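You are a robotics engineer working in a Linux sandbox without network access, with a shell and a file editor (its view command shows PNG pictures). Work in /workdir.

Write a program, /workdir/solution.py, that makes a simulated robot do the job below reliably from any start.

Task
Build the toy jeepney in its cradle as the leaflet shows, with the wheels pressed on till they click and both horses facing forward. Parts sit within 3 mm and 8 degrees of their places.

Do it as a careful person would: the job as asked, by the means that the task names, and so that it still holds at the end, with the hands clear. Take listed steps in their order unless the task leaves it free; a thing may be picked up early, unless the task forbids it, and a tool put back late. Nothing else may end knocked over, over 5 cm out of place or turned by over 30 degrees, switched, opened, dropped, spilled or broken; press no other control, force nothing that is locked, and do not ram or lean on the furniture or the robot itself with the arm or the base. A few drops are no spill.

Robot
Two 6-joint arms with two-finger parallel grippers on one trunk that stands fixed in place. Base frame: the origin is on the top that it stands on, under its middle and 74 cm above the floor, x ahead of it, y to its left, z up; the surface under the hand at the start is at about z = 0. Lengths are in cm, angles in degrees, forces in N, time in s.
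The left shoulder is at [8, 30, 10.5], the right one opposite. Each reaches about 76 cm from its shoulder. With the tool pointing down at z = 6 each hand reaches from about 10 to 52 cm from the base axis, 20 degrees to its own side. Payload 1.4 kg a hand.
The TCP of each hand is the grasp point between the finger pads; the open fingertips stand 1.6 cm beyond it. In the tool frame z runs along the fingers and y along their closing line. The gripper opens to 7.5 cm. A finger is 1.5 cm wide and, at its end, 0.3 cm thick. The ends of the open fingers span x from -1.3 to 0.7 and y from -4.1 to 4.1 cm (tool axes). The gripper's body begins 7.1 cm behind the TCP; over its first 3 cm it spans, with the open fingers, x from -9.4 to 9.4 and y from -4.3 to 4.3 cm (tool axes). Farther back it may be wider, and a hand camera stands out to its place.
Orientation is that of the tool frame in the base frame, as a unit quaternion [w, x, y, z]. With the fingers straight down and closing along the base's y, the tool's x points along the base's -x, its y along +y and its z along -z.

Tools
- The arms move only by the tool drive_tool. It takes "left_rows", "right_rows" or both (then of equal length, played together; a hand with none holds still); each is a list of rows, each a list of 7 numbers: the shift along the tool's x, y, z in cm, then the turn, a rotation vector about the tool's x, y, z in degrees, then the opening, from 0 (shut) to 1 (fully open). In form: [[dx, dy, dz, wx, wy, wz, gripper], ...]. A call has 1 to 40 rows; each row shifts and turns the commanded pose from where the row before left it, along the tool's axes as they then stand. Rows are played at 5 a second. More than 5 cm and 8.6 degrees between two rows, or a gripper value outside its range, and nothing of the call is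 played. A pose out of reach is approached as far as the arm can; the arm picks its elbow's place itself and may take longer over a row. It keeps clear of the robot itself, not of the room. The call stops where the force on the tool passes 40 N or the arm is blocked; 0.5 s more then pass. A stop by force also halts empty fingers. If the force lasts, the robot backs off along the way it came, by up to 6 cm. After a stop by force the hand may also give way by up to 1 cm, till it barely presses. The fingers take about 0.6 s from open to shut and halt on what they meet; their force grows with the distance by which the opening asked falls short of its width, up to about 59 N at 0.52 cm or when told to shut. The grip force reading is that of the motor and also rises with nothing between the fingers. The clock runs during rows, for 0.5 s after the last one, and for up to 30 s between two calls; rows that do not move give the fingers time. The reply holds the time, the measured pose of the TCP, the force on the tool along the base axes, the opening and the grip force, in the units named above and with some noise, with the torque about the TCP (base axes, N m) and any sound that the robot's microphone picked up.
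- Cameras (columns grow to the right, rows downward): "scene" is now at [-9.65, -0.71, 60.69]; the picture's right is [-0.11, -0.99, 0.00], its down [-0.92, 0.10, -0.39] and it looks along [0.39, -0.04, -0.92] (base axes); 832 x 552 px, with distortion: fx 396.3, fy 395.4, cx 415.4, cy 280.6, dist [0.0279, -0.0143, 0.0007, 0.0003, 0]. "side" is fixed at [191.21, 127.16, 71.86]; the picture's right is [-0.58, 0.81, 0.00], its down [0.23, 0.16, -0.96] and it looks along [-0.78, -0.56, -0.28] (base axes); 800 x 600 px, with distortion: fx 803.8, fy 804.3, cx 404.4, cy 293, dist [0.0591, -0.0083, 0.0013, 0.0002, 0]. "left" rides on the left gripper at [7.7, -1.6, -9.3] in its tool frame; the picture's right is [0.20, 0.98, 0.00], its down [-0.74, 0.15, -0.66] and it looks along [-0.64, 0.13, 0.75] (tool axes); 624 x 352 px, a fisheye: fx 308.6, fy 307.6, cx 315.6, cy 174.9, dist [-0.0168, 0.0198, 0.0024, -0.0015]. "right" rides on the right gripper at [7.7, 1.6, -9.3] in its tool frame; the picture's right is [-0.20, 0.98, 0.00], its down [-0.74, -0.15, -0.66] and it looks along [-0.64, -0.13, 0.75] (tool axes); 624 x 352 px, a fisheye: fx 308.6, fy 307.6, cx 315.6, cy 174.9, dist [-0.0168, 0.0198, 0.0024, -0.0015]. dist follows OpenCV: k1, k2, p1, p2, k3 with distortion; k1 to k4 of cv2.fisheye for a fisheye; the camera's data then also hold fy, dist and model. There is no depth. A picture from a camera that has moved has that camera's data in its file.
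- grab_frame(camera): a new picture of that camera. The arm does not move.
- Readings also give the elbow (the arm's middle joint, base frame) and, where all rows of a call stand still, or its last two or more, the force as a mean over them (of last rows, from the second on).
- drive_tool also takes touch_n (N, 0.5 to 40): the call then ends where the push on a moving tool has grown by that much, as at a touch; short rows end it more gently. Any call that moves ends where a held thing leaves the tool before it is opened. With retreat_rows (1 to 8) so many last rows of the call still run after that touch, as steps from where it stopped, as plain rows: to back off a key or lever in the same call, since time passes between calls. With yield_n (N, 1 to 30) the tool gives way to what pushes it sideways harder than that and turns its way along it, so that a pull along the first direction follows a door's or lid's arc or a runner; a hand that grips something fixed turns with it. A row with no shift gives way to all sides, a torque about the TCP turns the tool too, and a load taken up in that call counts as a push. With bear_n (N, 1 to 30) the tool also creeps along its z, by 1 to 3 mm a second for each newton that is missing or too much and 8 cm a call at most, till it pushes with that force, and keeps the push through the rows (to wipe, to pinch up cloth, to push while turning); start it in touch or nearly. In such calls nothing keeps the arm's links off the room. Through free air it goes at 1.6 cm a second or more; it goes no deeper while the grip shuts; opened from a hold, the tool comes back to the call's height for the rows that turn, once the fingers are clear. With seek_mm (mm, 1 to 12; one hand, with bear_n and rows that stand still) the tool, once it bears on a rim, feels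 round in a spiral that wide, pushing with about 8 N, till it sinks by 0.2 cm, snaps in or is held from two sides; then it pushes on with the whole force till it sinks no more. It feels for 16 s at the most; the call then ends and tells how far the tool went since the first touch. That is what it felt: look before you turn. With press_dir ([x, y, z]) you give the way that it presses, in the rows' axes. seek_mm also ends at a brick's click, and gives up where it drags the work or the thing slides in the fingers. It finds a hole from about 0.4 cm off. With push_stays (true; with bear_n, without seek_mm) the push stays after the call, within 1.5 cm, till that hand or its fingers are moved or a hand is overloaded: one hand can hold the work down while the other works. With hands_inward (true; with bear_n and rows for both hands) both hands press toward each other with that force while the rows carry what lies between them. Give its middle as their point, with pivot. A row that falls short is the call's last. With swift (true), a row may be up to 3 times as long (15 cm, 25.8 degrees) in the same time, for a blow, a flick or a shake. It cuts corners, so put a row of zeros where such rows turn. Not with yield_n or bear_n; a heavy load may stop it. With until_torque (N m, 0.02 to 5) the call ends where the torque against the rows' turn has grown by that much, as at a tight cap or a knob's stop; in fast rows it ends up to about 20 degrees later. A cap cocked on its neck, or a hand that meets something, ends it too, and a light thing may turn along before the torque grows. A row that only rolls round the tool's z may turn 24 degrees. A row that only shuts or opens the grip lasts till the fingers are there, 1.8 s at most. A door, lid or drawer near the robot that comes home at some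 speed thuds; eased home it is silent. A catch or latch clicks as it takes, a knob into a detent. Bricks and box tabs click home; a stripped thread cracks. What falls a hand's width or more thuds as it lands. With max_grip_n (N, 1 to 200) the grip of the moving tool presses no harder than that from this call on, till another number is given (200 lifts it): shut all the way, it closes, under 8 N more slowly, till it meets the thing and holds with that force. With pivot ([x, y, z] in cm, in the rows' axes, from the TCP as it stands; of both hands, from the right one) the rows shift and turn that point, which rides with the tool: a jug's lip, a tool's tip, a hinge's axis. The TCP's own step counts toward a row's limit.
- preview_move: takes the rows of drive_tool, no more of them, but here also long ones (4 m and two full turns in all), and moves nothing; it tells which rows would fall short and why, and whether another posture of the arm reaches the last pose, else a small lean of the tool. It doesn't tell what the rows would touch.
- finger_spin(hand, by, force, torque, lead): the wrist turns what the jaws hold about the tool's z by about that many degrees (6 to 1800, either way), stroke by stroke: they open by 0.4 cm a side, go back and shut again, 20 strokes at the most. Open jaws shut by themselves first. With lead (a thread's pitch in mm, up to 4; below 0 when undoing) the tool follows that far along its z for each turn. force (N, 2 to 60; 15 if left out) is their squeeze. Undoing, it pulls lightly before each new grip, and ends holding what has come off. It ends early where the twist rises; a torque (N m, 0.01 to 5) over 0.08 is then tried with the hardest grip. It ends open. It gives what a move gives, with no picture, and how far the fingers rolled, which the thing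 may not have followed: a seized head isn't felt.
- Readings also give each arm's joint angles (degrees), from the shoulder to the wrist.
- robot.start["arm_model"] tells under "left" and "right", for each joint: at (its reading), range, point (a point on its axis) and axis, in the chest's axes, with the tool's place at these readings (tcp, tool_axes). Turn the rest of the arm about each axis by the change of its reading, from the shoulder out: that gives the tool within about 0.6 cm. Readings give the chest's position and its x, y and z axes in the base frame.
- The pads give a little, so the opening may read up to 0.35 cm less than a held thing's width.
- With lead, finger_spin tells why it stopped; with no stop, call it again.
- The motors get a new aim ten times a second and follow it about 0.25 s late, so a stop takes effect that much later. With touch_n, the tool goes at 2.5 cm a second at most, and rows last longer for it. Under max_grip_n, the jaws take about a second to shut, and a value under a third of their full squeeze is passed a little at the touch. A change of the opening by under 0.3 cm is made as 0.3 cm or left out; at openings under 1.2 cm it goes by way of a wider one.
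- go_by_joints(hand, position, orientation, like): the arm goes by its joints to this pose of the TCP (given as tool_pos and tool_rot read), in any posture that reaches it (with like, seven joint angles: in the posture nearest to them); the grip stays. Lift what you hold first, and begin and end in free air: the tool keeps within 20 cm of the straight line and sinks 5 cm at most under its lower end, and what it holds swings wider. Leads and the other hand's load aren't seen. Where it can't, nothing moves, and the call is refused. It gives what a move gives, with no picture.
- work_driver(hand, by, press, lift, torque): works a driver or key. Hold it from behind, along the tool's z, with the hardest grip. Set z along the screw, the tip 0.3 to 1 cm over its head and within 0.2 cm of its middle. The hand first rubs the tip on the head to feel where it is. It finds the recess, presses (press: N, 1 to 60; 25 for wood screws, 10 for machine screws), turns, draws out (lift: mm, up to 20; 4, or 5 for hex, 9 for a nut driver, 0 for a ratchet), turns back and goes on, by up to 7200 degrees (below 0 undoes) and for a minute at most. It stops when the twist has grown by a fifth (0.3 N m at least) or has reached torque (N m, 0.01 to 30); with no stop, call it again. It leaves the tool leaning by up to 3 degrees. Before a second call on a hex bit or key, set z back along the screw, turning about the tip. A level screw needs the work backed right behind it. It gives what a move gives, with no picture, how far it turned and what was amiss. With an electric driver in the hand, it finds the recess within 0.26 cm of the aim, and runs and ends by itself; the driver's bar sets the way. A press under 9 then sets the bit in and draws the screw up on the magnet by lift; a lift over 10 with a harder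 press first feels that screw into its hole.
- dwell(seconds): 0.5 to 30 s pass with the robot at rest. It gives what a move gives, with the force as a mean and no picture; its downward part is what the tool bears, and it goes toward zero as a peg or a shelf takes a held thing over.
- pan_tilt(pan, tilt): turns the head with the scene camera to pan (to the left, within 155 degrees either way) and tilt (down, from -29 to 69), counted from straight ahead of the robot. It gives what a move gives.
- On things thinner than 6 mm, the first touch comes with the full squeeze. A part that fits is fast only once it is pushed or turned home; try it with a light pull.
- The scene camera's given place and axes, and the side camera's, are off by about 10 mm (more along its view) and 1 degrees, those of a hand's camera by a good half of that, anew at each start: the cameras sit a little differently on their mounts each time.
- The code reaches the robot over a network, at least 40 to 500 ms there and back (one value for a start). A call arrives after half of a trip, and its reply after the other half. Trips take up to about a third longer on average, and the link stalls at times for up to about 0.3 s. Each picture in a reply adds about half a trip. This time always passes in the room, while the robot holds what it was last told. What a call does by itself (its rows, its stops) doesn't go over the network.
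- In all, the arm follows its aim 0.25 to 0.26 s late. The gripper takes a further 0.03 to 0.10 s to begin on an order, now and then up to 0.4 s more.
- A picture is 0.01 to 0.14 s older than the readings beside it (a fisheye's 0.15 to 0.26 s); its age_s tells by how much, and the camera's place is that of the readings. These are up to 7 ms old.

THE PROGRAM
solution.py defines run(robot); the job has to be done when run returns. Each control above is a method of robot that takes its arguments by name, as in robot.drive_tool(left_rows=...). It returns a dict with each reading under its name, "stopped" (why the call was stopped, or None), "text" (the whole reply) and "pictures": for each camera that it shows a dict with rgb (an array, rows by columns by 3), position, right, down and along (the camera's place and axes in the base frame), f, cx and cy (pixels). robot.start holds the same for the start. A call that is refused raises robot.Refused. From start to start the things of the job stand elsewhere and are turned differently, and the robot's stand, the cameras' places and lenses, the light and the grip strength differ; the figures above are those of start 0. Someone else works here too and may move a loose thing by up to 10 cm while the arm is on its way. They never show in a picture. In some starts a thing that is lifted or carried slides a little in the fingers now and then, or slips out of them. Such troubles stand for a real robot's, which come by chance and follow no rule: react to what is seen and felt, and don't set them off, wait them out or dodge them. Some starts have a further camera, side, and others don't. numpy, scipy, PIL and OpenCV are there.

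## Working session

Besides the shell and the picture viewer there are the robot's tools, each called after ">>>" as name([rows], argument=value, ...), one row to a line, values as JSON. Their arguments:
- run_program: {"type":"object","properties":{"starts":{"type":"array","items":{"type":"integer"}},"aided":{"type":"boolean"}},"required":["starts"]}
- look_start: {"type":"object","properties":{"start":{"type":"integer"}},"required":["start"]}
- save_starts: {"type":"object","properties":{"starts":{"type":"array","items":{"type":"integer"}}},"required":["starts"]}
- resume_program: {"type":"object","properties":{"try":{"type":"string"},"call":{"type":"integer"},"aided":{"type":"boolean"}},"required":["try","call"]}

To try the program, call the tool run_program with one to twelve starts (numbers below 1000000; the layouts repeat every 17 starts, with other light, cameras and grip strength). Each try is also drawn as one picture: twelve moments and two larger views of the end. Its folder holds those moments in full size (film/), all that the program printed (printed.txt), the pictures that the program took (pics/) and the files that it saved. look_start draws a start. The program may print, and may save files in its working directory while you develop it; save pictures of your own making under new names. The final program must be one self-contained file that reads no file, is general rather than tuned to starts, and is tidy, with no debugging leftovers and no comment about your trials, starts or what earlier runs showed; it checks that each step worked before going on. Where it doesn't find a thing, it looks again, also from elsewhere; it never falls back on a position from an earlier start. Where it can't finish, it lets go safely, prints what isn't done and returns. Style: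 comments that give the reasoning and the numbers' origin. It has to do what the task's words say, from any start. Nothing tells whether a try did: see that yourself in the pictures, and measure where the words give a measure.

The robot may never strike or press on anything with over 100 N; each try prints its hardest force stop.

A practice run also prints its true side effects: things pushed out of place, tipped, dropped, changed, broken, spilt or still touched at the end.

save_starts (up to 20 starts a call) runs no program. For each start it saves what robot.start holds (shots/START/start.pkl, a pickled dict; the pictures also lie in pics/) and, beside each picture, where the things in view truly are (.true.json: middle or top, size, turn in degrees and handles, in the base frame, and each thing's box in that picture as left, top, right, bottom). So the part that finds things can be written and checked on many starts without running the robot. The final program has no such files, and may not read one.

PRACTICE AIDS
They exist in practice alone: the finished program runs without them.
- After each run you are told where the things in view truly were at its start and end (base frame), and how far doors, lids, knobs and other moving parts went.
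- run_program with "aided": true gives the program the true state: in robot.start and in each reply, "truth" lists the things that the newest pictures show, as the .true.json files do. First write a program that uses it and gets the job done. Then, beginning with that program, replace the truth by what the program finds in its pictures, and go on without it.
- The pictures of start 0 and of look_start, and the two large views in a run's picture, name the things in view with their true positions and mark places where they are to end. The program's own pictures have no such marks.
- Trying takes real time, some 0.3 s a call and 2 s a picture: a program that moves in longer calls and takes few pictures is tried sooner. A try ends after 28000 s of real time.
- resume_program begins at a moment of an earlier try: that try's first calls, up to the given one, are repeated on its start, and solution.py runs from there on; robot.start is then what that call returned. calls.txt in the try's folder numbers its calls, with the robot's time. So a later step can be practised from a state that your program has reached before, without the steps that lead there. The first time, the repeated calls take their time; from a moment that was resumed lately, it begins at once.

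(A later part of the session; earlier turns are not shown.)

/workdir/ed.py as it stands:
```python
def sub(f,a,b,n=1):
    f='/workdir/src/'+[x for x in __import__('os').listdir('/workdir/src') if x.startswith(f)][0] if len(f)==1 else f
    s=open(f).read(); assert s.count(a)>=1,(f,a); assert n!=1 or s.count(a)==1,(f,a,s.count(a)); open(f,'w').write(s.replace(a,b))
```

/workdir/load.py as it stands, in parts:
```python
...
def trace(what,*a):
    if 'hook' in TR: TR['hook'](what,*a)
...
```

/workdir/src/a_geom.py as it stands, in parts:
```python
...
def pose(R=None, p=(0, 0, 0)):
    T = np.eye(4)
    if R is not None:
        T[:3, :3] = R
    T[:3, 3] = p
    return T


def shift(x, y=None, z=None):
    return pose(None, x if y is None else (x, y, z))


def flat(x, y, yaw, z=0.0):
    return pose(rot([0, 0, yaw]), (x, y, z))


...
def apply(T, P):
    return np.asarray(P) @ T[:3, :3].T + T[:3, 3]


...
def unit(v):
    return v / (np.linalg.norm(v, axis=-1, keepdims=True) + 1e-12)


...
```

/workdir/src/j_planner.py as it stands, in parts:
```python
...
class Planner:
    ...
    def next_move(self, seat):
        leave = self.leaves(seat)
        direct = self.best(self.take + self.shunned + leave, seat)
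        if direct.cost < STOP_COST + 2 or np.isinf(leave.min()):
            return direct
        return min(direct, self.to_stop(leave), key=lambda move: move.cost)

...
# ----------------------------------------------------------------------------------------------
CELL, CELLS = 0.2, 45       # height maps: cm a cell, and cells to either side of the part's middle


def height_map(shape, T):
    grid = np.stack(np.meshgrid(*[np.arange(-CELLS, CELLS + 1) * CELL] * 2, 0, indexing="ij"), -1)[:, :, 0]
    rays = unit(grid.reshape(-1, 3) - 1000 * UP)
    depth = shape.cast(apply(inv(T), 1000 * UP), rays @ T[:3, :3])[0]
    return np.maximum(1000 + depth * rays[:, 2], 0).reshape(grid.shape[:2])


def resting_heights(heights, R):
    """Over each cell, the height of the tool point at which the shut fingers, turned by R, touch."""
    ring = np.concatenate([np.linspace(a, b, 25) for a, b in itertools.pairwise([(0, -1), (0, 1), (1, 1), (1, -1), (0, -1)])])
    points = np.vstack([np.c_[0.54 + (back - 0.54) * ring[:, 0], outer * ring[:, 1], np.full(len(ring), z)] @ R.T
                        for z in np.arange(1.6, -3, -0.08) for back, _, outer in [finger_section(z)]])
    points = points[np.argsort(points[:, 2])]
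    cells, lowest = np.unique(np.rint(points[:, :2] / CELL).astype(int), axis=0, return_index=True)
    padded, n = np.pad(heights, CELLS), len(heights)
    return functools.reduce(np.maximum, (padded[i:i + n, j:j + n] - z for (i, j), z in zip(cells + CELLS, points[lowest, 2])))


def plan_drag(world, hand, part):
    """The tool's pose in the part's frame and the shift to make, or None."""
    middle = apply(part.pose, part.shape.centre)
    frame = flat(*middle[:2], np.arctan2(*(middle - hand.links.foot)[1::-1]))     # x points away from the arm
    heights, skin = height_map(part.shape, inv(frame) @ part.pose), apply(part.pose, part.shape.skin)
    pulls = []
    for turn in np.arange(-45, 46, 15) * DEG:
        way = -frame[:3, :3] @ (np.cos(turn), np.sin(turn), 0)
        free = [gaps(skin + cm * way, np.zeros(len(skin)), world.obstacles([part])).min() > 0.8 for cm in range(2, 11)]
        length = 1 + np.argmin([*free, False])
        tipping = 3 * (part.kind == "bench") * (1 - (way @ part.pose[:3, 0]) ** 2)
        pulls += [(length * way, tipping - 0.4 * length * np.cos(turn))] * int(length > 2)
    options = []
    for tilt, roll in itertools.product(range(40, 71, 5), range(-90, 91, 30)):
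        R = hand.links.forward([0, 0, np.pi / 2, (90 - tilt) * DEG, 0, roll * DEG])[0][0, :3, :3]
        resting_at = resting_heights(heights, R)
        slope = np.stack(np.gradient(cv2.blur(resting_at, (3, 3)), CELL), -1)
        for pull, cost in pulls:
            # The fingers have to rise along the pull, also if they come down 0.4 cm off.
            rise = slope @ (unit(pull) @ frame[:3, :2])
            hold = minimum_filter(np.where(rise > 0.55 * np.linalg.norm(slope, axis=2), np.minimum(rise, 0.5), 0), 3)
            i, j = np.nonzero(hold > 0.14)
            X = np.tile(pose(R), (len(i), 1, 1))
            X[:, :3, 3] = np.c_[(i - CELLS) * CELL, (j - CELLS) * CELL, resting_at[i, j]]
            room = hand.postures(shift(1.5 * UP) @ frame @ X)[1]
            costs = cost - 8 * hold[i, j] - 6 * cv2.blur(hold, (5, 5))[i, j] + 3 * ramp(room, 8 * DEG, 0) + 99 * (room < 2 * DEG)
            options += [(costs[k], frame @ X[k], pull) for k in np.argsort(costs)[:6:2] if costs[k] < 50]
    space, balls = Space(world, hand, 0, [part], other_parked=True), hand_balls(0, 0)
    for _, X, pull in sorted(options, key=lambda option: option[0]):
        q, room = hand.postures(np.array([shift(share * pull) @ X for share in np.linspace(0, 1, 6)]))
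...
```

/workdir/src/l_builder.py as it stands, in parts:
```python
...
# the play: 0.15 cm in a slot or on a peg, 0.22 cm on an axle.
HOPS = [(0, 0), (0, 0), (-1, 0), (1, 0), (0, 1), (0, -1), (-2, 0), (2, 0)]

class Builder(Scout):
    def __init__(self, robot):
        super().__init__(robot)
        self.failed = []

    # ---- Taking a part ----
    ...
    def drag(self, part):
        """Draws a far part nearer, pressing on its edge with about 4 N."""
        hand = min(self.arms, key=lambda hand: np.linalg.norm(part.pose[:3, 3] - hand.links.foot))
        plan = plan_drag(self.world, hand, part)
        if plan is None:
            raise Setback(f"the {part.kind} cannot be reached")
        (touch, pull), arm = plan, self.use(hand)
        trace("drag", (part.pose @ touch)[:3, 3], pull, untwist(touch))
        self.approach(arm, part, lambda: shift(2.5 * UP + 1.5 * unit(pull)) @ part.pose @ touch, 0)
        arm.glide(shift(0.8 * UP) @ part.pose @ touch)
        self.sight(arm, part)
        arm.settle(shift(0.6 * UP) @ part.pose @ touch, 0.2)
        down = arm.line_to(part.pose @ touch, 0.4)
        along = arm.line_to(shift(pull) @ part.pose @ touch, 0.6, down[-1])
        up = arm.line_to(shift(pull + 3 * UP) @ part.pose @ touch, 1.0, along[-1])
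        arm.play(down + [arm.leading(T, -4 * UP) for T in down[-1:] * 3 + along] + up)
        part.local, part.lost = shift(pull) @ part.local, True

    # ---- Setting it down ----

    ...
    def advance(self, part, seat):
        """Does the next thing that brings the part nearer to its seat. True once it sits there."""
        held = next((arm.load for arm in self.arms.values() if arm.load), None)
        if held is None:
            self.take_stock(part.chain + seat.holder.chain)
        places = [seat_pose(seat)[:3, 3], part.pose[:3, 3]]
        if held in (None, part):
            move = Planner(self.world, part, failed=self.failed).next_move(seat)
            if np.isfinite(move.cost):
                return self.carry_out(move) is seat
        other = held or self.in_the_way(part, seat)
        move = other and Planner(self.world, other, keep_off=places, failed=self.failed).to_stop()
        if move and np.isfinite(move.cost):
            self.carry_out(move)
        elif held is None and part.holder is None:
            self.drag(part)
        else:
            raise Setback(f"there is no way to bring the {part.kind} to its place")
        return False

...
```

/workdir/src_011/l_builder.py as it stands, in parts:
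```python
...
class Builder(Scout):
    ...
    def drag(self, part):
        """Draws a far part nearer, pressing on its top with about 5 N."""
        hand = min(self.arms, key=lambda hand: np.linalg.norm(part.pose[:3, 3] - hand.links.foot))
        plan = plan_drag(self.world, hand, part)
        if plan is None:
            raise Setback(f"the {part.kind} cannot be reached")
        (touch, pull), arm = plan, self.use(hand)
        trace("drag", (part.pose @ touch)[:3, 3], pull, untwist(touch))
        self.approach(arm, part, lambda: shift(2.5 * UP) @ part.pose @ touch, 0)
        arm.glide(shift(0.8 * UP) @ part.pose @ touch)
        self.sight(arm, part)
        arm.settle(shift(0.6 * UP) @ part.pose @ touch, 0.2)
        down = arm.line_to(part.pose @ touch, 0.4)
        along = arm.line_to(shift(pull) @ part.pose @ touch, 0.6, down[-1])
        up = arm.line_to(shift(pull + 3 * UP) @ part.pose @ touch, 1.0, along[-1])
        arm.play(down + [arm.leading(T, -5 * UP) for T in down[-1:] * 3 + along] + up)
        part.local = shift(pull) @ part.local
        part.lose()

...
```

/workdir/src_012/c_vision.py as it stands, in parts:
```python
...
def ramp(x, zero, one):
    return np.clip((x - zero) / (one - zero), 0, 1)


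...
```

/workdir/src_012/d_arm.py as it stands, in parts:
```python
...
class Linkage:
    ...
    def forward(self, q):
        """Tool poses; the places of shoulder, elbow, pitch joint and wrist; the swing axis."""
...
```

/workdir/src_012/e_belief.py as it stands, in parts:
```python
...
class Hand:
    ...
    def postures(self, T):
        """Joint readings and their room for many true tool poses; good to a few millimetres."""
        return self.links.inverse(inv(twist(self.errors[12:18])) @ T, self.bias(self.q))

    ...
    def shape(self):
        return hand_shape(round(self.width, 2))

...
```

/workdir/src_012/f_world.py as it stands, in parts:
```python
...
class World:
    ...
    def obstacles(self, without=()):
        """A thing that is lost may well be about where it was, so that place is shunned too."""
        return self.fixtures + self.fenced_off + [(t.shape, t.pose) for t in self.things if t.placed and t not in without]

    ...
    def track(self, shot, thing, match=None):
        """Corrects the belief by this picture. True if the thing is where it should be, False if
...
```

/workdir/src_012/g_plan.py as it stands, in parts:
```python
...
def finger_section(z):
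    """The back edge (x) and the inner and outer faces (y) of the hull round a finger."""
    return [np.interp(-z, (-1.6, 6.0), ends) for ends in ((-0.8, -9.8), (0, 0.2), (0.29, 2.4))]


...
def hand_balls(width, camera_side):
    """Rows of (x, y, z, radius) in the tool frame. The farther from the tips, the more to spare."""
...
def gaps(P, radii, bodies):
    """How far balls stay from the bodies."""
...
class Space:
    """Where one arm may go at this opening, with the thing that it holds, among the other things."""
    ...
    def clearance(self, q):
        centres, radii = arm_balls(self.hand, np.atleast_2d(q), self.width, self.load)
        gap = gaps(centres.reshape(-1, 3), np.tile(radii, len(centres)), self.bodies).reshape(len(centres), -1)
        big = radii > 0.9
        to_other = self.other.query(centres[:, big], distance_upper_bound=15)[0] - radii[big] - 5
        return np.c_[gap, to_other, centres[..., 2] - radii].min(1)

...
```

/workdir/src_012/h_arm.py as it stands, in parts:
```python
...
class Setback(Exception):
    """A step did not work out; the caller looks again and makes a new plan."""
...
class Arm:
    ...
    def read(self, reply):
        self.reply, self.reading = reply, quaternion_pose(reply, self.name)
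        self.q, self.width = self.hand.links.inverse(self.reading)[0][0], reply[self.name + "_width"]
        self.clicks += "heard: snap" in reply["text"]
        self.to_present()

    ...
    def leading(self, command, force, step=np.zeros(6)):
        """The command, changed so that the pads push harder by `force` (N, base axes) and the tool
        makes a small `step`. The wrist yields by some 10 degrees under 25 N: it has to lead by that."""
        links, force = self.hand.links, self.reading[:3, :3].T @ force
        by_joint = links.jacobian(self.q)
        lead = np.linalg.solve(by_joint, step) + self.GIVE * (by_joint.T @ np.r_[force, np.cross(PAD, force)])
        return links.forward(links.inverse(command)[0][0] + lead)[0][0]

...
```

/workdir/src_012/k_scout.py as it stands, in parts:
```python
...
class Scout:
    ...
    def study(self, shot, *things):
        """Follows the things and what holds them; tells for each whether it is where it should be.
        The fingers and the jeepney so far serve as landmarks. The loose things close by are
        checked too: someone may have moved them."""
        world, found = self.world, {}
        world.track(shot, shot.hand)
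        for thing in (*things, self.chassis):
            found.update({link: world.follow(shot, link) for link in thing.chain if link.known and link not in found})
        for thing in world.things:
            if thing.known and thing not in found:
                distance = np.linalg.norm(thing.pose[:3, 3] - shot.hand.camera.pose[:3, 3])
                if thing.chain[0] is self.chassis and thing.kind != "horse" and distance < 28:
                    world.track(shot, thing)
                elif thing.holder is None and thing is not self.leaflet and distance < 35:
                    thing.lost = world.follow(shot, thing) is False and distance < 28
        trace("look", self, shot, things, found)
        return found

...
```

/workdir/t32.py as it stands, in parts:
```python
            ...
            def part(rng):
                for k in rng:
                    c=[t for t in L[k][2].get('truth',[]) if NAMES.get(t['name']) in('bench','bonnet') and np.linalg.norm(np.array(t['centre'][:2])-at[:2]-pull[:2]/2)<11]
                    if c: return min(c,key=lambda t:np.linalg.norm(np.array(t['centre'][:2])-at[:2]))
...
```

```bash
cd /workdir; cat src/e_belief.py; cat mj.py
```

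```text
# ----------------------------------------------------------------------------------------------
# Belief. One Kalman filter holds the arms' errors and the poses of all things. So every picture
# also calibrates the arm, and the doubt about "this part, seen from that slot" is always known.
# ----------------------------------------------------------------------------------------------
def spread(cm, degrees):
    return np.r_[np.broadcast_to(cm, 3), np.broadcast_to(degrees, 3) * DEG]


class Belief:
    SIZE = 200

    def __init__(self):
        self.cov, self.members, self.used = np.zeros((self.SIZE, self.SIZE)), [], 0

    def enrol(self, member, count):
        self.members.append(member)
        self.used += count
        return slice(self.used - count, self.used)

    def rewrite(self, slot, rows, noise):
        """The errors in `slot` become `rows` times the present errors, plus fresh noise."""
        self.cov[slot] = rows @ self.cov
        self.cov[:, slot] = self.cov @ rows.T
        self.cov[slot, slot] += noise

    def between(self, a, b):
        """The pose of b in the frame of a, and how it depends on the errors."""
        (A, by_a), (B, by_b) = a.locate(), b.locate()
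        T = inv(A) @ B
        return T, by_b - adjoint(inv(T)) @ by_a

    def doubt(self, rows):
        return rows @ self.cov @ rows.T

    def learn(self, rows, cov, step, info):
        """Takes in a fit that began with covariance `cov`, made `step` and brought `info`."""
        gain = self.cov @ rows.T
        change = gain @ np.linalg.solve(cov, step)
        self.cov -= gain @ np.linalg.solve(np.eye(len(step)) + info @ cov, info) @ gain.T
        self.cov = (self.cov + self.cov.T) / 2
        for member in self.members:
            member.nudge(change[member.slot])


class Thing:
    """A body whose pose is reckoned in its holder's frame: table (None), hand or other thing."""

    def __init__(self, belief, kind):
        self.belief, self.kind, self.shape = belief, kind, SHAPES.get(kind)
        self.slot = belief.enrol(self, 6)
        self.holder, self.local, self.lost = None, None, False

    @property
    def chain(self):
        """The things that carry it, from the table or hand on, and then itself."""
        return [*self.holder.chain, self] if isinstance(self.holder, Thing) else [self]

    @property
    def placed(self):
        """It has a pose, even if only the one where it was last seen."""
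        return self.chain[0].local is not None

    @property
    def known(self):
        return self.placed and not any(link.lost for link in self.chain)

    @property
    def pose(self):
        return self.local if self.holder is None else self.holder.pose @ self.local

    def locate(self):
        T, rows = (np.eye(4), np.zeros((6, Belief.SIZE))) if self.holder is None else self.holder.locate()
        rows = adjoint(inv(self.local)) @ rows
        rows[:, self.slot] += np.eye(6)
        return T @ self.local, rows

    def nudge(self, step):
        if self.local is not None:
            self.local = self.local @ twist(step)

    def noise(self, sigma):
        """The covariance, in its own axes, for these deviations along its holder's axes.
        A thing in a hand turns about the pads."""
        turn = adjoint(inv(self.local) @ shift(PAD if isinstance(self.holder, Hand) else self.local[:3, 3]))
        return turn @ np.diag(sigma ** 2) @ turn.T

    def put(self, holder, local, sigma):
        """Forgets what was known and starts afresh."""
        self.holder, self.local, self.lost = holder, local, False
        self.belief.rewrite(self.slot, np.zeros((6, Belief.SIZE)), self.noise(sigma))

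    def hand_to(self, holder, sigma):
        """Changes the holder; the thing stays where it is, within `sigma`."""
        self.local, rows = self.locate() if holder is None else self.belief.between(holder, self)
        self.holder = holder
        self.belief.rewrite(self.slot, rows, self.noise(sigma))

    def gripped_by(self, hand, grip, sigma):
        """The pads centre the thing and turn it into line with them; the rest of its pose stays."""
        kept, (T, rows) = np.array([1, 0, 1, 0, 1, 0]), self.belief.between(hand, self)
        off = untwist(shift(-PAD) @ T @ grip @ shift(PAD))
        self.holder, self.local = hand, shift(PAD) @ twist(kept * off) @ shift(-PAD) @ inv(grip)
        rows = adjoint(inv(self.local) @ shift(PAD)) @ np.diag(kept) @ adjoint(shift(-PAD) @ T) @ rows
        self.belief.rewrite(self.slot, rows, self.noise(sigma))

    def turn(self, T):
        """It is where it was thought to be, but turned in a way that its outline doesn't show."""
        self.local = self.local @ T
        self.belief.rewrite(self.slot, adjoint(inv(T)) @ np.eye(Belief.SIZE)[self.slot], 0)

    def fall(self):
        """It has left the fingers and lies somewhere below them."""
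        T = self.pose
        self.holder, self.local, self.lost = None, shift(-apply(T, self.shape.a)[:, 2].min() * UP) @ T, True

    def loosen(self, sigma):
        self.belief.cov[self.slot, self.slot] += self.noise(sigma)


class Hand:
    """Where the fingers truly are, given the joint readings. The errors are those of the joints'
    zeros, their sag under gravity, the arm's foot, and a rest that changes with the posture."""
    DRIFT = spread(0.08, 0.2)
    MASSES = np.array([1.3, 1.0, 0.7, 0.8]) * 0.098     # upper arm, forearm, wrist, hand; N m per cm

    def __init__(self, belief, model):
        self.belief, self.links = belief, Linkage(model)
        self.slot = belief.enrol(self, 24)
        self.errors, self.q, self.width = np.zeros(24), None, None
        zero, sag = np.full(6, 2.0 * DEG), np.array([0, 0.1, 0.15, 0.6, 0.6, 0.6]) * DEG
        belief.cov[self.slot, self.slot] = np.diag(np.r_[zero, sag, spread(0.2, 0.3), self.DRIFT] ** 2)

    def nudge(self, step):
        self.errors += step

    def stand_at(self, q, width):
        if self.q is not None and q is not self.q:
            kept = 0.98 * np.exp(-np.linalg.norm(q - self.q) / 0.5)
            drift = slice(self.slot.stop - 6, self.slot.stop)
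            self.errors[18:] *= kept
            self.belief.rewrite(drift, kept * np.eye(Belief.SIZE)[drift], np.diag(self.DRIFT ** 2) * (1 - kept ** 2))
        self.q, self.width = q, width

    def torques(self, q):
        T, joints, _ = self.links.forward(q + 1e-4 * np.eye(7, 6, -1))
        heights = np.c_[(joints[:, :2, 2] + joints[:, 1:3, 2]) / 2, joints[:, 3, 2], (T @ [1, 0, -9, 1])[:, 2]]
        return (heights[0] - heights[1:]) @ self.MASSES * 1e4

    def bias(self, q):
        return self.errors[:6] + self.errors[6:12] * self.torques(q)

    def pose_at(self, q):
        return twist(self.errors[12:18]) @ self.links.forward(q + self.bias(q))[0][0] @ twist(self.errors[18:])

    def postures(self, T):
        """Joint readings and their room for many true tool poses; good to a few millimetres."""
        return self.links.inverse(inv(twist(self.errors[12:18])) @ T, self.bias(self.q))

    def posture(self, T):
        """The same for one pose, but exact."""
        q, T = self.q, inv(twist(self.errors[12:18])) @ T @ inv(twist(self.errors[18:]))
        for _ in range(3):
            (q,), (room,) = self.links.inverse(T, self.bias(q))
        return q, room

    @property
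    def pose(self):
        return self.pose_at(self.q)

    @property
    def shape(self):
        return hand_shape(round(self.width, 2))

    def locate(self):
        T, by_joint = self.pose, self.links.jacobian(self.q + self.bias(self.q))
        rows = np.zeros((6, Belief.SIZE))
        rows[:, self.slot] = np.c_[by_joint, by_joint * self.torques(self.q), adjoint(inv(T)), np.eye(6)]
        return T, rows
"""Own physics test bed: one compliant arm, my measured shapes, truth + noise in place of vision."""
from load import *
import mujoco,copy
def mesh(name,V): return f'<mesh name="{name}" vertex="{" ".join(f"{x/100:.5f}" for x in np.ravel(V))}"/>'
def v3(p,k=100): return ' '.join(f'{x/k:.6f}' for x in p)
def quat(T): return v3(np.roll(Rotation.from_matrix(T[:3,:3]).as_quat(),1),1)
class Sim:
    Refused=RuntimeError
    def __init__(s,start,links,bodies,q0,mu=.6,mu_f=1.):
        s.start,s.links=start,links; T0,J,sw=links.forward(np.zeros(6)); T0,J=T0[0],J[0]; A=[]; x=''
        js=[(links.foot,(0,0,1)),(J[0],(0,1,0)),(J[1],(0,1,0)),(J[2],(0,1,0)),(J[3],sw[0]),(J[3],T0[:3,2])]
        s.kp=[286,286,286,19,19,19]
        for k,(p,a) in enumerate(js):
            x+=f'<body gravcomp="1"><inertial pos="{v3(p)}" mass="{.6}" diaginertia=".002 .002 .002"/><joint name="j{k}" pos="{v3(p)}" axis="{v3(a,1)}" frictionloss="{1.3 if k<3 else .1}" solreffriction="0.004 1" solimpfriction=".99 .999 .001" armature="{.1 if k<3 else .01}" damping="{15 if k<3 else 1}"/>'
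        x+=f'<body name="tool" gravcomp="1" pos="{v3(T0[:3,3])}" quat="{quat(T0)}"><inertial pos="0 0 -.08" mass=".1" diaginertia=".0002 .0002 .0002"/>'
        for sd in SIDES:
            V=[(xx,sd*y,z) for z in(1.6,-6) for b,i,o in[finger_section(z)] for xx in(b,.54) for y in(i*.3,o)]; A.append(mesh(f'f{sd}',V))
            x+=f'<body gravcomp="1"><inertial pos="0 0 0" mass=".05" diaginertia=".00002 .00002 .00002"/><joint name="f{sd}" type="slide" axis="0 {sd} 0" range="0 .0375" armature=".5" damping="150"/><geom type="mesh" mesh="f{sd}" friction="{mu_f} .005 .0001" condim="4" contype="2" conaffinity="1"/></body>'
        x+='</body>'*7
        for n,(sh,T,free) in enumerate(bodies):
            x+=f'<body name="b{n}" pos="{v3(T[:3,3])}" quat="{quat(T)}">'+'<freejoint/>'*free
            for k,so in enumerate(sh.solids):
                A.append(mesh(f'm{n}_{k}',np.vstack(so[:2]))); x+=f'<geom type="mesh" mesh="m{n}_{k}" density="600" friction="{mu} .005 .0001"/>'
            x+='</body>'
        act=''.join(f'<position joint="j{k}" kp="{s.kp[k]}"/>' for k in range(6))+'<position joint="f1" kp="45000" forcerange="-118 118"/>'
        s.m=mujoco.MjModel.from_xml_string(f'<mujoco><compiler angle="radian"/><option timestep=".002" integrator="implicitfast" cone="elliptic" impratio="5"/><default><geom solref=".004 1" solimp=".95 .99 .001"/></default><asset>{"".join(A)}</asset><worldbody><geom type="plane" size="2 2 .1" friction="{mu} .005 .0001"/>{x}</worldbody><equality><joint joint1="f-1" joint2="f1" solref=".004 1"/></equality><actuator>{act}</actuator></mujoco>')
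        s.d=mujoco.MjData(s.m); s.d.qpos[:6]=s.d.ctrl[:6]=q0; s.d.qpos[6:8]=s.d.ctrl[6]=.0375; s.cmd=links.forward(q0)[0][0]; mujoco.mj_step(s.m,s.d,50); s.peak=0
    def body(s,n): b=s.d.body(f'b{n}'); return pose(b.xmat.reshape(3,3),b.xpos*100)
    def reply(s):
        q=s.d.qpos[:6].copy(); T=s.links.forward(q)[0][0]; J=s.links.jacobian(q); tau=-s.d.qfrc_constraint[:6]*100
        mujoco.mj_rnePostConstraint(s.m,s.d); F=s.d.cfrc_ext[8:10,3:].sum(0); s.peak=max(s.peak,np.linalg.norm(F))
        return {'left_tool_pos':T[:3,3],'left_tool_rot':np.roll(Rotation.from_matrix(T[:3,:3]).as_quat(),1),'left_width':200*s.d.qpos[7],'left_ft_force':F,'text':'','stopped':None,'clock':s.d.time}
    def drive_tool(s,left_rows,**o):
        for r in list(left_rows)+[[0]*6+[left_rows[-1][6]]]*3:
            s.cmd=s.cmd@twist(np.r_[r[:3],np.array(r[3:6])*DEG]); q1=s.links.inverse(s.cmd)[0][0]; q0=s.d.ctrl[:6].copy()
            for k in range(10):
                s.d.ctrl[:6]=q0+(q1-q0)*(k+1)/10; w=r[6]*.0375-.0026*(r[6]==0); s.d.ctrl[6]+=np.clip(w-s.d.ctrl[6],-.00125,.00125); mujoco.mj_step(s.m,s.d,10)
            r_=s.reply()
            if np.linalg.norm(r_['left_ft_force'])>40: s.d.ctrl[:6]=s.d.qpos[:6]; s.cmd=s.links.forward(s.d.qpos[:6])[0][0]; return dict(r_,stopped='force')
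        return s.reply()
class Done(BaseException): pass
class Blind(Builder):
    """truth + noise in place of pictures"""
    def __init__(B,W,start,part,rng,mu,mu_f,near=22):
        B.world,B.rng,B.failed,B.missing,B.dragged=W,rng,[],set(),[]
        for H in W.hands.values(): H.parking=np.r_[(-1 if H.name=='right' else 1)*1.8,FOLDED,0]
        L,R=W.hands.values(); R.stand_at(R.parking,7.5); q0=np.r_[np.arctan2(*(part.pose[:3,3]-L.links.foot)[1::-1]),FOLDED,0]
        B.simmed=[t for t in W.things if t.kind!='leaflet' and np.linalg.norm(t.pose[:3,3]-part.pose[:3,3])<near and (t.holder is None or t is part)]
        B.sim=Sim(start,L.links,[(t.shape,t.pose,t.kind!='chassis') for t in B.simmed],q0,mu,mu_f); B.sim.start=dict(start,**B.sim.reply())
        B.arms={L:Arm(B.sim,W,L)}; B.left=B.arms[L]; g=lambda k:[t for t in W.things if t.kind==k]
        B.chassis=g('chassis')[0]; B.boards={1:g('left board')[0],-1:g('right board')[0]}; B.bias=rng.normal(0,.1,3); B.before=[t.pose for t in B.simmed]
    def truth(B,t): return B.sim.body(B.simmed.index(t))
    def refresh(B):
        for t in B.simmed:
            if t.kind=='chassis': continue
            T=B.truth(t) if isinstance(t.holder,Hand) else shift(B.bias+B.rng.normal(0,.04,3))@B.truth(t)
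            t.put(t.holder,T if t.holder is None else inv(t.holder.pose)@T,spread(.05,.3))
    def look(B,arm,*things): B.refresh(); return collections.defaultdict(lambda:True)
    def search(B,thing,shots=()):
        if thing.placed: B.left.travel(np.r_[B.left.q[0],FOLDED,0],OPEN)
        B.refresh()
    def place(B,arm,seat): raise Done
    def turned_to_suit(B,arm,seat): return seat
def trial(layout,kind,r=None,rel=None,seed=0,verbose=False,only=None):
    rng=np.random.default_rng(seed); W=copy.deepcopy(WORLD(layout)); start=START(layout); L=W.hands['left']; foot=L.links.foot
    part=sorted((t for t in W.things if t.kind==kind),key=lambda t:-np.linalg.norm(t.pose[:3,3]-foot))[only or 0]
    if r:
        a=np.arctan2(*(part.pose[:3,3]-foot)[1::-1]); part.local=flat(foot[0]+r*np.cos(a),foot[1]+r*np.sin(a),a+rel*DEG)
        W.things=[t for t in W.things if t is part or t.holder is not None or t.kind not in FACES or np.linalg.norm(t.pose[:3,3]-part.pose[:3,3])>14]
    if kind=='horse': W.things=[t for t in W.things if t is part or t.kind not in FACES]
    B=Blind(W,start,part,rng,rng.uniform(.4,.9),rng.uniform(.6,1.2)); ev=[]
    def where():
        T=B.truth(part); d=T[:3,3]-foot; return f'[r{np.hypot(*d[:2]):.1f} {((yaw_of(T)-np.arctan2(d[1],d[0]))/DEG+180)%360-180:.0f}'+(' TIPPED' if T[2,2]<.9 else '')+']'
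    def hook(what,*a):
        if what=='drag': ev.append(where()+' drag'+(f' tip {apply(twist(a[2]),(0,0,1.6))} pull {(a[1]@part.pose[:3,:3])[:2]} z {twist(a[2])[:3,2]}' if verbose else ''))
        if what=='move': ev.append(where()+f' take c{a[1].cost:.0f} skew{np.round(rotvec(a[1].skew[:3,:3])/DEG).astype(int)}'+('' if a[1].seat.holder is B.chassis else ' stop'))
        if what=='play' and verbose>1: print(len(a[1]),'lag',untwist(inv(a[0].reading)@a[0].command)/spread(1,1),'F',a[0].reply['left_ft_force'],'tcp',a[0].reading[:3,3],round(a[0].width,2),where(),B.truth(part)[2,3].round(2),'elbow',(a[0].q[2]/DEG).round())
        if what=='SETBACK': ev.append('!'+a[0][:22])
    TR['hook']=hook; seat=Seat(B.chassis,{'bench':shift(5.7,1.95,DECK),'bonnet':shift(-8.76,0,DECK),'horse':shift(-10.5,1.6,8.1)}[kind],LIFT); ok=False
    try: B.mount(part,seat)
    except Done: ok=True
    except Setback: pass
    side=[f'{t.kind} {np.linalg.norm((B.truth(t)-T)[:2,3]):.1f}cm {yaw_of(inv(T)@B.truth(t))/DEG:.0f}deg' for t,T in zip(B.simmed,B.before) if t is not part and np.abs(B.truth(t)-T).max()>.4]
    return ok,sum('drag' in e for e in ev),' '.join(ev)+f' peak {B.sim.peak:.0f} '+' '.join(side)
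WORLD=functools.lru_cache(None)(true_world)
START=functools.lru_cache(None)(lambda s:pickle.load(open(f'/workdir/shots/{s}/start.pkl','rb')))
CASES=[(2,'bench',0),(2,'bonnet',0),(3,'bench',0),(3,'bench',1),(5,'bonnet',0),(9,'bonnet',0),(13,'bench',0),(14,'bench',0),(16,'bench',0),(16,'bonnet',0),(8,'bench',0),(11,'bench',0),(3,'horse',0),(8,'horse',0)]
if __name__=='__main__':
    for k in map(int,sys.argv[2:]):
        s,kind,o=CASES[k]; t0=time.time(); print(s,kind,*trial(s,kind,seed=int(sys.argv[1]),only=o,verbose=int(os.environ.get('V',0))),f'{time.time()-t0:.0f}s',flush=True)
```

```bash
cd /workdir; cat t33.py t35.py t24.py t27.py 2>/dev/null | cut -c1-260
```

```text
# random drags in the test bed -> features and gain
from mj import *
from scipy.ndimage import map_coordinates
rng=np.random.default_rng(int(sys.argv[1])); W=true_world(3); start=START(3); hand=W.hands['left']; foot=hand.links.foot; out=[]; t0=time.time()
W.things=[]; W.hands['right'].parking=np.r_[-1.8,FOLDED,0]
def finger_points(R):
    ring = np.concatenate([np.linspace(a, b, 25) for a, b in itertools.pairwise([(0, -1), (0, 1), (1, 1), (1, -1), (0, -1)])])
    return np.vstack([np.c_[0.54 + (back - 0.54) * ring[:, 0], outer * ring[:, 1], np.full(len(ring), z)] @ R.T for z in np.arange(1.6, -3, -0.08) for back, _, outer in [finger_section(z)]])
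class A(Arm):
    load=None
while time.time()-t0<float(sys.argv[2]):
    kind=rng.choice(['bench','bench','bonnet']); r=rng.uniform(68,76.5); rel=rng.uniform(-180,180); sh=SHAPES[kind]
    frame=flat(foot[0]+r,foot[1],0); T=frame@flat(0,0,rel*DEG); heights=height_map(sh,inv(frame)@T); space=Space(W,hand,0,other_parked=True)
    mu,muf=rng.uniform(.4,.9),rng.uniform(.5,1.); sim=Sim(start,hand.links,[(sh,T,True)],np.r_[0,FOLDED,0],mu,muf); q00=sim.d.qpos.copy(); n=0
    for _ in range(40):
        tilt,roll,turn=rng.choice(range(40,76,5)),rng.choice(range(-105,106,15)),rng.choice(range(-60,61,15))
        R=hand.links.forward([0,0,np.pi/2,(90-tilt)*DEG,0,roll*DEG])[0][0,:3,:3]; ra=resting_heights(heights,R)
        slope=np.stack(np.gradient(cv2.blur(ra,(3,3)),CELL),-1); way=-np.array([np.cos(turn*DEG),np.sin(turn*DEG),0]); rise=slope@way[:2]; al=rise/(np.linalg.norm(slope,axis=2)+1e-6)
        hold=minimum_filter(np.where(al>.4,np.minimum(rise,.6),0),3); i,j=np.nonzero(hold>.08)
        if not len(i): continue
        X=np.tile(pose(R),(len(i),1,1)); X[:,:3,3]=np.c_[(i-CELLS)*CELL,(j-CELLS)*CELL,ra[i,j]]; X=frame@X
        ok=np.flatnonzero(hand.postures(shift(1.5*UP)@X)[1]>2*DEG)
        for k in rng.permutation(ok)[:2]:
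            q,room=hand.postures(np.array([X[k],shift(7*way)@X[k]]))
            if room.min()<DEG or space.clearance(q).min()<.45: continue
            P=finger_points(R)+X[k,:3,3]-frame[:3,3]; c=np.rint(P[:,:2]/CELL).astype(int).clip(-CELLS,CELLS)+CELLS; g=P[:,2]-heights[c[:,0],c[:,1]]; con=P[g<g.min()+.02].mean(0)
            Xk=shift(rng.normal(0,(.15,.15,.1)))@X[k]; q0=hand.posture(shift(.7*UP)@Xk)[0]
            mujoco.mj_resetData(sim.m,sim.d); sim.d.qpos[:]=q00; sim.d.qpos[:6]=sim.d.ctrl[:6]=q0; sim.d.qpos[6:8]=sim.d.ctrl[6]=0; sim.cmd=hand.links.forward(q0)[0][0]; mujoco.mj_step(sim.m,sim.d,20)
            sim.start=dict(start,**sim.reply()); arm=A(sim,W,hand); arm.opening=0; sim.peak=0
            try:
                down=arm.line_to(Xk,.4); along=arm.line_to(shift(7*way)@Xk,.6,down[-1]); up=arm.line_to(shift(7*way+3*UP)@Xk,1.,along[-1]); N=rng.choice([2,4,7])
                arm.play(down+[arm.leading(Y,-N*UP) for Y in down[-1:]*3+along]+up)
            except Setback: continue
            E=sim.body(0); a,b=i[k],j[k]; side=np.array([-way[1],way[0]])
            patch=lambda M:map_coordinates(M,(np.array([a,b])+(np.arange(-8,9)[:,None,None]*way[:2]+np.arange(-8,9)[None,:,None]*side)).transpose(2,0,1),order=1,mode='nearest').astype(np.float16)
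            out.append(dict(kind=kind,r=r,rel=rel,tilt=tilt,roll=roll,turn=turn,N=N,mu=mu,muf=muf,ra=patch(ra-ra[a,b]),rise=patch(rise),al=patch(al),ahead=con[:2]@way[:2],lever=con[:2]@side,cz=con[2],
                gain=r-np.linalg.norm((E[:3,3]-foot)[:2]),tipped=E[2,2]<.9,yaw=yaw_of(inv(T)@E)/DEG,peak=sim.peak,across=abs(way@T[:3,1])))
pickle.dump(out,open(f'/tmp/drag{sys.argv[1]}.pkl','wb')); print(len(out))
from t34 import *
from scipy.optimize import minimize
def G(d):
    ri,al,ra=[d[k].astype(float) for k in('rise','al','ra')]; c=8; w=lambda M,a,b:M[c-a:c+a+1,c-b:c+b+1]
    return dict(one=1,N=np.log(d['N']/4),al=al[c,c],al2=w(al,2,2).min().clip(0,1),rise1=w(ri,1,1).min().clip(0,.4),rise2=w(ri,2,2).min().clip(0,.3),cliff2=min(-w(ra,2,2).min(),1),cliff3=min(-w(ra,3,3).min(),1.5),lever=abs(d['lever']),ahead=max(d['ahead'],0),be
for kind in('bench','bonnet'):
  for keys in (None,['one','al','rise1','cliff3','lever','muf']):
    S=[d for d in D if d['kind']==kind and d['mu']<.75]; g=np.array([d['gain']/(7*np.cos(np.radians(d['turn']))) for d in S]).clip(0,1); X=[G(d) for d in S]; keys=keys or list(X[0]); X=np.array([[x[k] for k in keys] for x in X],float)
    f=lambda w:(np.logaddexp(0,X@w)-g*(X@w)).sum()+.05*w@w; r=minimize(f,np.zeros(len(keys))); p=X[:,:-1]@r.x[:-1]; o=np.argsort(-p)
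    print(kind,f'{r.fun/len(g):.3f}',{k:round(float(v),1) for k,v in zip(keys,r.x)},'top',[round(float(g[o[:int(len(o)*q)]].mean()),2) for q in(.03,.1,.3)])
from load import *
for s in map(int,sys.argv[1:]):
    W=true_world(s)
    for H in W.hands.values(): H.parking=np.r_[(-1 if H.name=='right' else 1)*1.8,FOLDED,0]
    H=W.hands['left']
    for t in W.things:
        r=np.linalg.norm(t.pose[:2,3]-H.links.foot[:2])
        if t.holder is None and t.kind in('bench','bonnet','sign') and r>66:
            take=Planner(W,t).take.min()
            t0=time.time(); p=plan_drag(W,H,t)
            if p is None: print(s,t.kind,f'{r:.1f} take {take:.1f} NONE'); continue
            X=t.pose@p[0]; q,room=H.posture(X); tip=apply(p[0],(0,0,1.6))
            print(s,t.kind,f'{r:.1f} take {take:.1f} tilt {np.degrees(np.arccos(-X[2,2])):.0f} roll {q[5]/DEG:.0f} room {room/DEG:.1f} tip in part',tip,'pull in part',p[1]@t.pose[:3,:3],f'{time.time()-t0:.1f}s')
from devrun import *
import devrun
B,n=pickle.load(open('/tmp/fk/2/ck_4.pkl','rb'))
part=B.benches[0]; hand=B.left.hand
touch,pull=plan_drag(B.world,hand,part)
X=part.pose@touch
for up in (0,.6,1.5,2.5,4,7.5):
    q,r=hand.posture(shift(up*UP)@X); q2,r2=hand.postures((shift(up*UP)@X)[None]); print(up,f(q/DEG,1),f(r/DEG,1),'|',f(q2/DEG,1),f(r2/DEG,1))
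print(f(hand.links.low/DEG),f(hand.links.high/DEG))
```

```bash
cd /workdir; cat > /tmp/e1.py <<'EOF'
import sys; sys.path.insert(0,'/workdir')
from ed import sub
s=open('/workdir/src/j_planner.py').read()
i=s.index('def resting_heights')
s=s[:i]+'''def resting_heights(heights, R):
    """Over each cell: the height of the tool point at which the shut fingers, turned by R, touch
    the part, and where (x, y) they touch it."""
    ring = np.concatenate([np.linspace(a, b, 25) for a, b in itertools.pairwise([(0, -1), (0, 1), (1, 1), (1, -1), (0, -1)])])
    points = np.vstack([np.c_[0.54 + (back - 0.54) * ring[:, 0], outer * ring[:, 1], np.full(len(ring), z)] @ R.T
                        for z in np.arange(1.6, -3, -0.08) for back, _, outer in [finger_section(z)]])
    points = points[np.argsort(points[:, 2])]
    cells, lowest = np.unique(np.rint(points[:, :2] / CELL).astype(int), axis=0, return_index=True)
    padded, n = np.pad(heights, CELLS), len(heights)
    touching = np.array([padded[i:i + n, j:j + n] - z for (i, j), z in zip(cells + CELLS, points[lowest, 2])], np.float32)
    return touching.max(0), GRID[..., :2] + cells[touching.argmax(0)] * CELL


def chance_of_holding(resting_at, contact, way):
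    """For each cell, the chance that the part follows a pull along `way`. The fingers should rise
    squarely along the pull, also if they come down 0.4 cm off, should have no drop beside them, and
    should pull in line with the part's middle. The weights come from a friction model of the parts."""
    slope = np.stack(np.gradient(cv2.blur(resting_at, (3, 3)), CELL), -1)
    rise = slope @ way
    square = rise / (np.linalg.norm(slope, axis=2) + 1e-6)
    merit = (1.3 * square + minimum_filter(square, 5).clip(0, 1) + 3 * minimum_filter(rise, 5).clip(0, 0.25)
             - 1.4 * np.minimum(resting_at - minimum_filter(resting_at, 5), 1)
             - 0.45 * np.abs(contact @ (way[1], -way[0])) - 0.3 * np.maximum(contact @ way, 0))
    return ((minimum_filter(rise, 3) > 0.12) & (minimum_filter(square, 3) > 0.4)) / (1 + np.exp(0.2 - merit))


def plan_drag(world, hand, part, tried):
    """The tool's pose in the part's frame and the shift to make, or None. It shuns the spots (part's
    frame) that have been `tried`."""
    middle = apply(part.pose, part.shape.centre)
    frame = flat(*middle[:2], np.arctan2(*(middle - hand.links.foot)[1::-1]))     # x points away from the arm
    heights, skin = height_map(part.shape, inv(frame) @ part.pose), apply(part.pose, part.shape.skin)
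    pulls = []
    for turn in np.arange(-60, 61, 15) * DEG:
        way = -np.array([np.cos(turn), np.sin(turn), 0])
        free = [gaps(skin + cm * frame[:3, :3] @ way, np.zeros(len(skin)), world.obstacles([part])).min() > 0.8
                for cm in range(2, 10)]
        length = 1 + np.argmin([*free, False])
        pulls += [length * way] * int(length > 2)
    fresh = np.ones(heights.shape)
    for spot in tried:
        fresh *= 1 - 0.4 * ramp(np.linalg.norm((GRID - apply(inv(frame) @ part.pose, spot))[..., :2], axis=2), 2.5, 1)
    options = []
    for tilt, roll in itertools.product(range(50, 76, 5), (-105, -90, -75, -60, -30, 0, 30, 60, 75, 90, 105)):
        R = hand.links.forward([0, 0, np.pi / 2, (90 - tilt) * DEG, 0, roll * DEG])[0][0, :3, :3]
        resting_at, contact = resting_heights(heights, R)
        for pull in pulls:
            gain = -pull[0] * chance_of_holding(resting_at, contact, unit(pull[:2])) * fresh
            i, j = np.nonzero(gain > 0.5)
            X = np.tile(pose(R), (len(i), 1, 1))
            X[:, :3, 3] = np.c_[GRID[i, j, :2], resting_at[i, j]]
            room = hand.postures(shift(1.5 * UP) @ frame @ X)[1]
            gain = gain[i, j] * (1 - 0.25 * ramp(room, 8 * DEG, 0)) * (room > 2 * DEG)
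            options += [(gain[k], frame @ X[k], frame[:3, :3] @ pull) for k in np.argsort(-gain)[:6:2] if gain[k]]
    space, balls = Space(world, hand, 0, [part], other_parked=True), hand_balls(0, 0)
    for gain, X, pull in sorted(options, key=lambda option: -option[0]):
        q, room = hand.postures(np.array([shift(share * pull) @ X for share in np.linspace(0, 1, 6)]))
        lies_on_it = gaps(apply(shift(0.3 * UP) @ X, balls[:, :3]), balls[:, 3], [(part.shape, part.pose)]).min() < 0
        if room.min() > 1 * DEG and space.clearance(q).min() > 0.45 and not lies_on_it:
            trace("gain", gain)
            return inv(part.pose) @ X, pull
    return None
'''
open('/workdir/src/j_planner.py','w').write(s)
sub('j','''CELL, CELLS = 0.2, 45       # height maps: cm a cell, and cells to either side of the part's middle
''','''CELL, CELLS = 0.2, 45       # height maps: cm a cell, and cells to either side of the part's middle
GRID = np.stack(np.meshgrid(*[np.arange(-CELLS, CELLS + 1) * CELL] * 2, 0, indexing="ij"), -1)[:, :, 0]
''')
sub('j','''    grid = np.stack(np.meshgrid(*[np.arange(-CELLS, CELLS + 1) * CELL] * 2, 0, indexing="ij"), -1)[:, :, 0]
    rays = unit(grid.reshape(-1, 3) - 1000 * UP)''','''    rays = unit(GRID.reshape(-1, 3) - 1000 * UP)''')
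sub('j','.reshape(grid.shape[:2])','.reshape(GRID.shape[:2])')
sub('l','''        self.failed = []
''','''        self.failed, self.dragged = [], collections.defaultdict(list)
''')
sub('l','''        """Draws a far part nearer, pressing on its edge with about 4 N."""
        hand = min(self.arms, key=lambda hand: np.linalg.norm(part.pose[:3, 3] - hand.links.foot))
        plan = plan_drag(self.world, hand, part)
        if plan is None:
            raise Setback(f"the {part.kind} cannot be reached")
        (touch, pull), arm = plan, self.use(hand)
''','''        """Draws a far part nearer, pressing on its edge with about 5 N. False if there is no call or
        no way for that."""
        far, hand = min(((np.linalg.norm(part.pose[:3, 3] - hand.links.foot), hand) for hand in self.arms), key=lambda pair: pair[0])
        worth_it = part.holder is None and far > EASY_REACH and len(self.dragged[part]) < 6
        plan = worth_it and plan_drag(self.world, hand, part, self.dragged[part])
        if not plan:
            return False
        (touch, pull), arm = plan, self.use(hand)
        self.dragged[part].append(touch[:3, 3])
''')
sub('l','arm.leading(T, -4 * UP)','arm.leading(T, -5 * UP)')
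sub('l','''        part.local, part.lost = shift(pull) @ part.local, True
''','''        part.local, part.lost = shift(pull) @ part.local, True
        return True
''')
sub('l','''HOPS = [''','''EASY_REACH = 62     # cm from an arm's foot; the fingers reach 68 cm at most, and then only slanting
HOPS = [''')
sub('l','''            move = Planner(self.world, part, failed=self.failed).next_move(seat)
''','''            planner = Planner(self.world, part, failed=self.failed)
            if planner.take.min() > 6 and self.drag(part):
                return False
            move = planner.next_move(seat)
''')
sub('l','''        elif held is None and part.holder is None:
            self.drag(part)
        else:
''','''        else:
''')
sub('k','''        world.track(shot, shot.hand)
        for thing in (*things''','''        if shot.width > 0.3:        # shut fingers hide each other's edges
            world.track(shot, shot.hand)
        for thing in (*things''')
EOF
python /tmp/e1.py; sed -i 's/B.world,B.rng,B.failed,B.missing,B.dragged=W,rng,\[\],set(),\[\]/B.world,B.rng,B.failed,B.missing,B.dragged=W,rng,[],set(),collections.defaultdict(list)/' mj.py
grep -n "EASY_REACH" -B3 -A2 src/l_builder.py | head -20; sed -n 1,80p src/d_arm.py | head -80; grep -n "def ramp" -A4 src/*.py
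```

```text
9-TOUCHED = spread((0.06, 0.06, 0), (0, 0, 0.4))      # the play of the chassis in its cradle
10-# Offsets tried in turn when a part lands on a rim, along and across the line of sight, in units of
11-# the play: 0.15 cm in a slot or on a peg, 0.22 cm on an axle.
12:EASY_REACH = 62     # cm from an arm's foot; the fingers reach 68 cm at most, and then only slanting
13-HOPS = [(0, 0), (0, 0), (-1, 0), (1, 0), (0, 1), (0, -1), (-2, 0), (2, 0)]
14-
--
80-        """Draws a far part nearer, pressing on its edge with about 5 N. False if there is no call or
81-        no way for that."""
82-        far, hand = min(((np.linalg.norm(part.pose[:3, 3] - hand.links.foot), hand) for hand in self.arms), key=lambda pair: pair[0])
83:        worth_it = part.holder is None and far > EASY_REACH and len(self.dragged[part]) < 6
84-        plan = worth_it and plan_drag(self.world, hand, part, self.dragged[part])
85-        if not plan:


# ----------------------------------------------------------------------------------------------
# Kinematics. Joints here are (slew, shoulder, elbow, pitch, swing, roll), alike for both arms,
# with swing 0 for a straight wrist. The lengths are those of robot.start["arm_model"].
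# ----------------------------------------------------------------------------------------------
SHOULDER, UPPER_ARM, WRIST = (2.0, 10.5), 26.4, 7.4
FOREARM, FOREARM_RISE = np.hypot(24.5, 6.0), np.arctan2(6.0, 24.5)
WRIST_IN_TOOL = np.array([-4.41, 0, -16.63])
LEVEL_TOOL = np.array([[0.0, 0, 1], [0, 1, 0], [-1, 0, 0]])


def turns(axis, angles):
    R = np.zeros((len(angles), 3, 3))
    i, j = (axis + 1) % 3, (axis + 2) % 3
    R[:, axis, axis] = 1
    R[:, i, i] = R[:, j, j] = np.cos(angles)
    R[:, j, i], R[:, i, j] = np.sin(angles), -np.sin(angles)
    return R


class Linkage:
    """Forward and inverse kinematics of one arm, for many postures at once."""

    def __init__(self, model):
        used = [0, 1, 3, 4, 5, 6]
        self.foot = np.r_[model["point"][0][:2], 0.0]
        spans = np.array(model["range"])[used] - np.array([0, 0, 0, 0, 90, 0])[:, None]
        spans[0] *= model["axis"][0][2]
        self.low, self.high = np.sort(spans * DEG, axis=1).T

    def forward(self, q):
        """Tool poses; the places of shoulder, elbow, pitch joint and wrist; the swing axis."""
        q = np.atleast_2d(q)
        slew = turns(2, q[:, 0])
        forearm, pitch = q[:, 1] + q[:, 2] - np.pi / 2 - FOREARM_RISE, q[:, 1:4].sum(1) - np.pi / 2
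        joints = [self.foot + slew @ np.array([SHOULDER[0], 0, SHOULDER[1]])]
        for length, dip in ((UPPER_ARM, q[:, 1] - np.pi / 2), (FOREARM, forearm), (WRIST, pitch)):
            link = slew @ turns(1, dip)
            joints.append(joints[-1] + length * link[:, :, 0])
        T = np.tile(np.eye(4), (len(q), 1, 1))
        T[:, :3, :3] = link @ turns(2, q[:, 4]) @ turns(0, q[:, 5]) @ LEVEL_TOOL
        T[:, :3, 3] = joints[-1] - T[:, :3, :3] @ WRIST_IN_TOOL
        return T, np.stack(joints, 1), link[:, :, 2]

    def inverse(self, T, bias=0):
        """Joint readings for tool poses, if the joints stand `bias` beyond them; and their room."""
        T = np.reshape(T, (-1, 4, 4))
        w = T[:, :3, 3] + T[:, :3, :3] @ WRIST_IN_TOOL - self.foot
        middle = (self.low[0] + self.high[0]) / 2
        slew = (np.arctan2(w[:, 1], w[:, 0]) - middle + np.pi) % (2 * np.pi) + middle - np.pi
        R = turns(2, -slew) @ T[:, :3, :3] @ LEVEL_TOOL.T
        pitch, swing = np.arctan2(-R[:, 2, 0], R[:, 0, 0]), np.arcsin(np.clip(R[:, 1, 0], -1, 1))
        roll = np.arctan2(-R[:, 1, 2], R[:, 1, 1])
        out = np.hypot(w[:, 0], w[:, 1]) - WRIST * np.cos(pitch) - SHOULDER[0]
        up = w[:, 2] + WRIST * np.sin(pitch) - SHOULDER[1]
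        cos_bend = (out ** 2 + up ** 2 - UPPER_ARM ** 2 - FOREARM ** 2) / (2 * UPPER_ARM * FOREARM)
        bend = np.arccos(np.clip(cos_bend, -1, 1))
        shoulder = np.arctan2(out, up) - np.arctan2(FOREARM * np.sin(bend), UPPER_ARM + FOREARM * np.cos(bend))
        elbow = bend + FOREARM_RISE
        q = np.c_[slew, shoulder, elbow, pitch + np.pi / 2 - shoulder - elbow, swing, roll]
        return q - bias, np.where(np.abs(cos_bend) < 1, self.room(q - bias), -1)

    def jacobian(self, q):
        """How the tool moves, in its own axes, with each joint."""
        nearby = self.forward(q + 1e-4 * np.eye(7, 6, -1))[0]
        steps = inv(nearby[0]) @ nearby[1:] * 1e4
        return np.c_[steps[:, :3, 3], steps[:, [2, 0, 1], [1, 2, 0]]].T

    def room(self, q):
        """Distance (rad) from the limits. A straight elbow counts as one, and so does a wrist within
        7 cm of the slew axis, where small steps of the tool ask for great ones of that joint."""
        forearm, pitch = q[:, 1] + q[:, 2] - FOREARM_RISE, q[:, 1:4].sum(1)
        out = SHOULDER[0] + UPPER_ARM * np.sin(q[:, 1]) + FOREARM * np.sin(forearm) + WRIST * np.sin(pitch)
        return np.c_[q - self.low, self.high - q, (q[:, 2] - FOREARM_RISE) / 3, (out - 7) / 15].min(1)
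src/c_vision.py:12:def ramp(x, zero, one):
src/c_vision.py-13-    return np.clip((x - zero) / (one - zero), 0, 1)
src/c_vision.py-14-
src/c_vision.py-15-
src/c_vision.py-16-def colour_classes(image):
```

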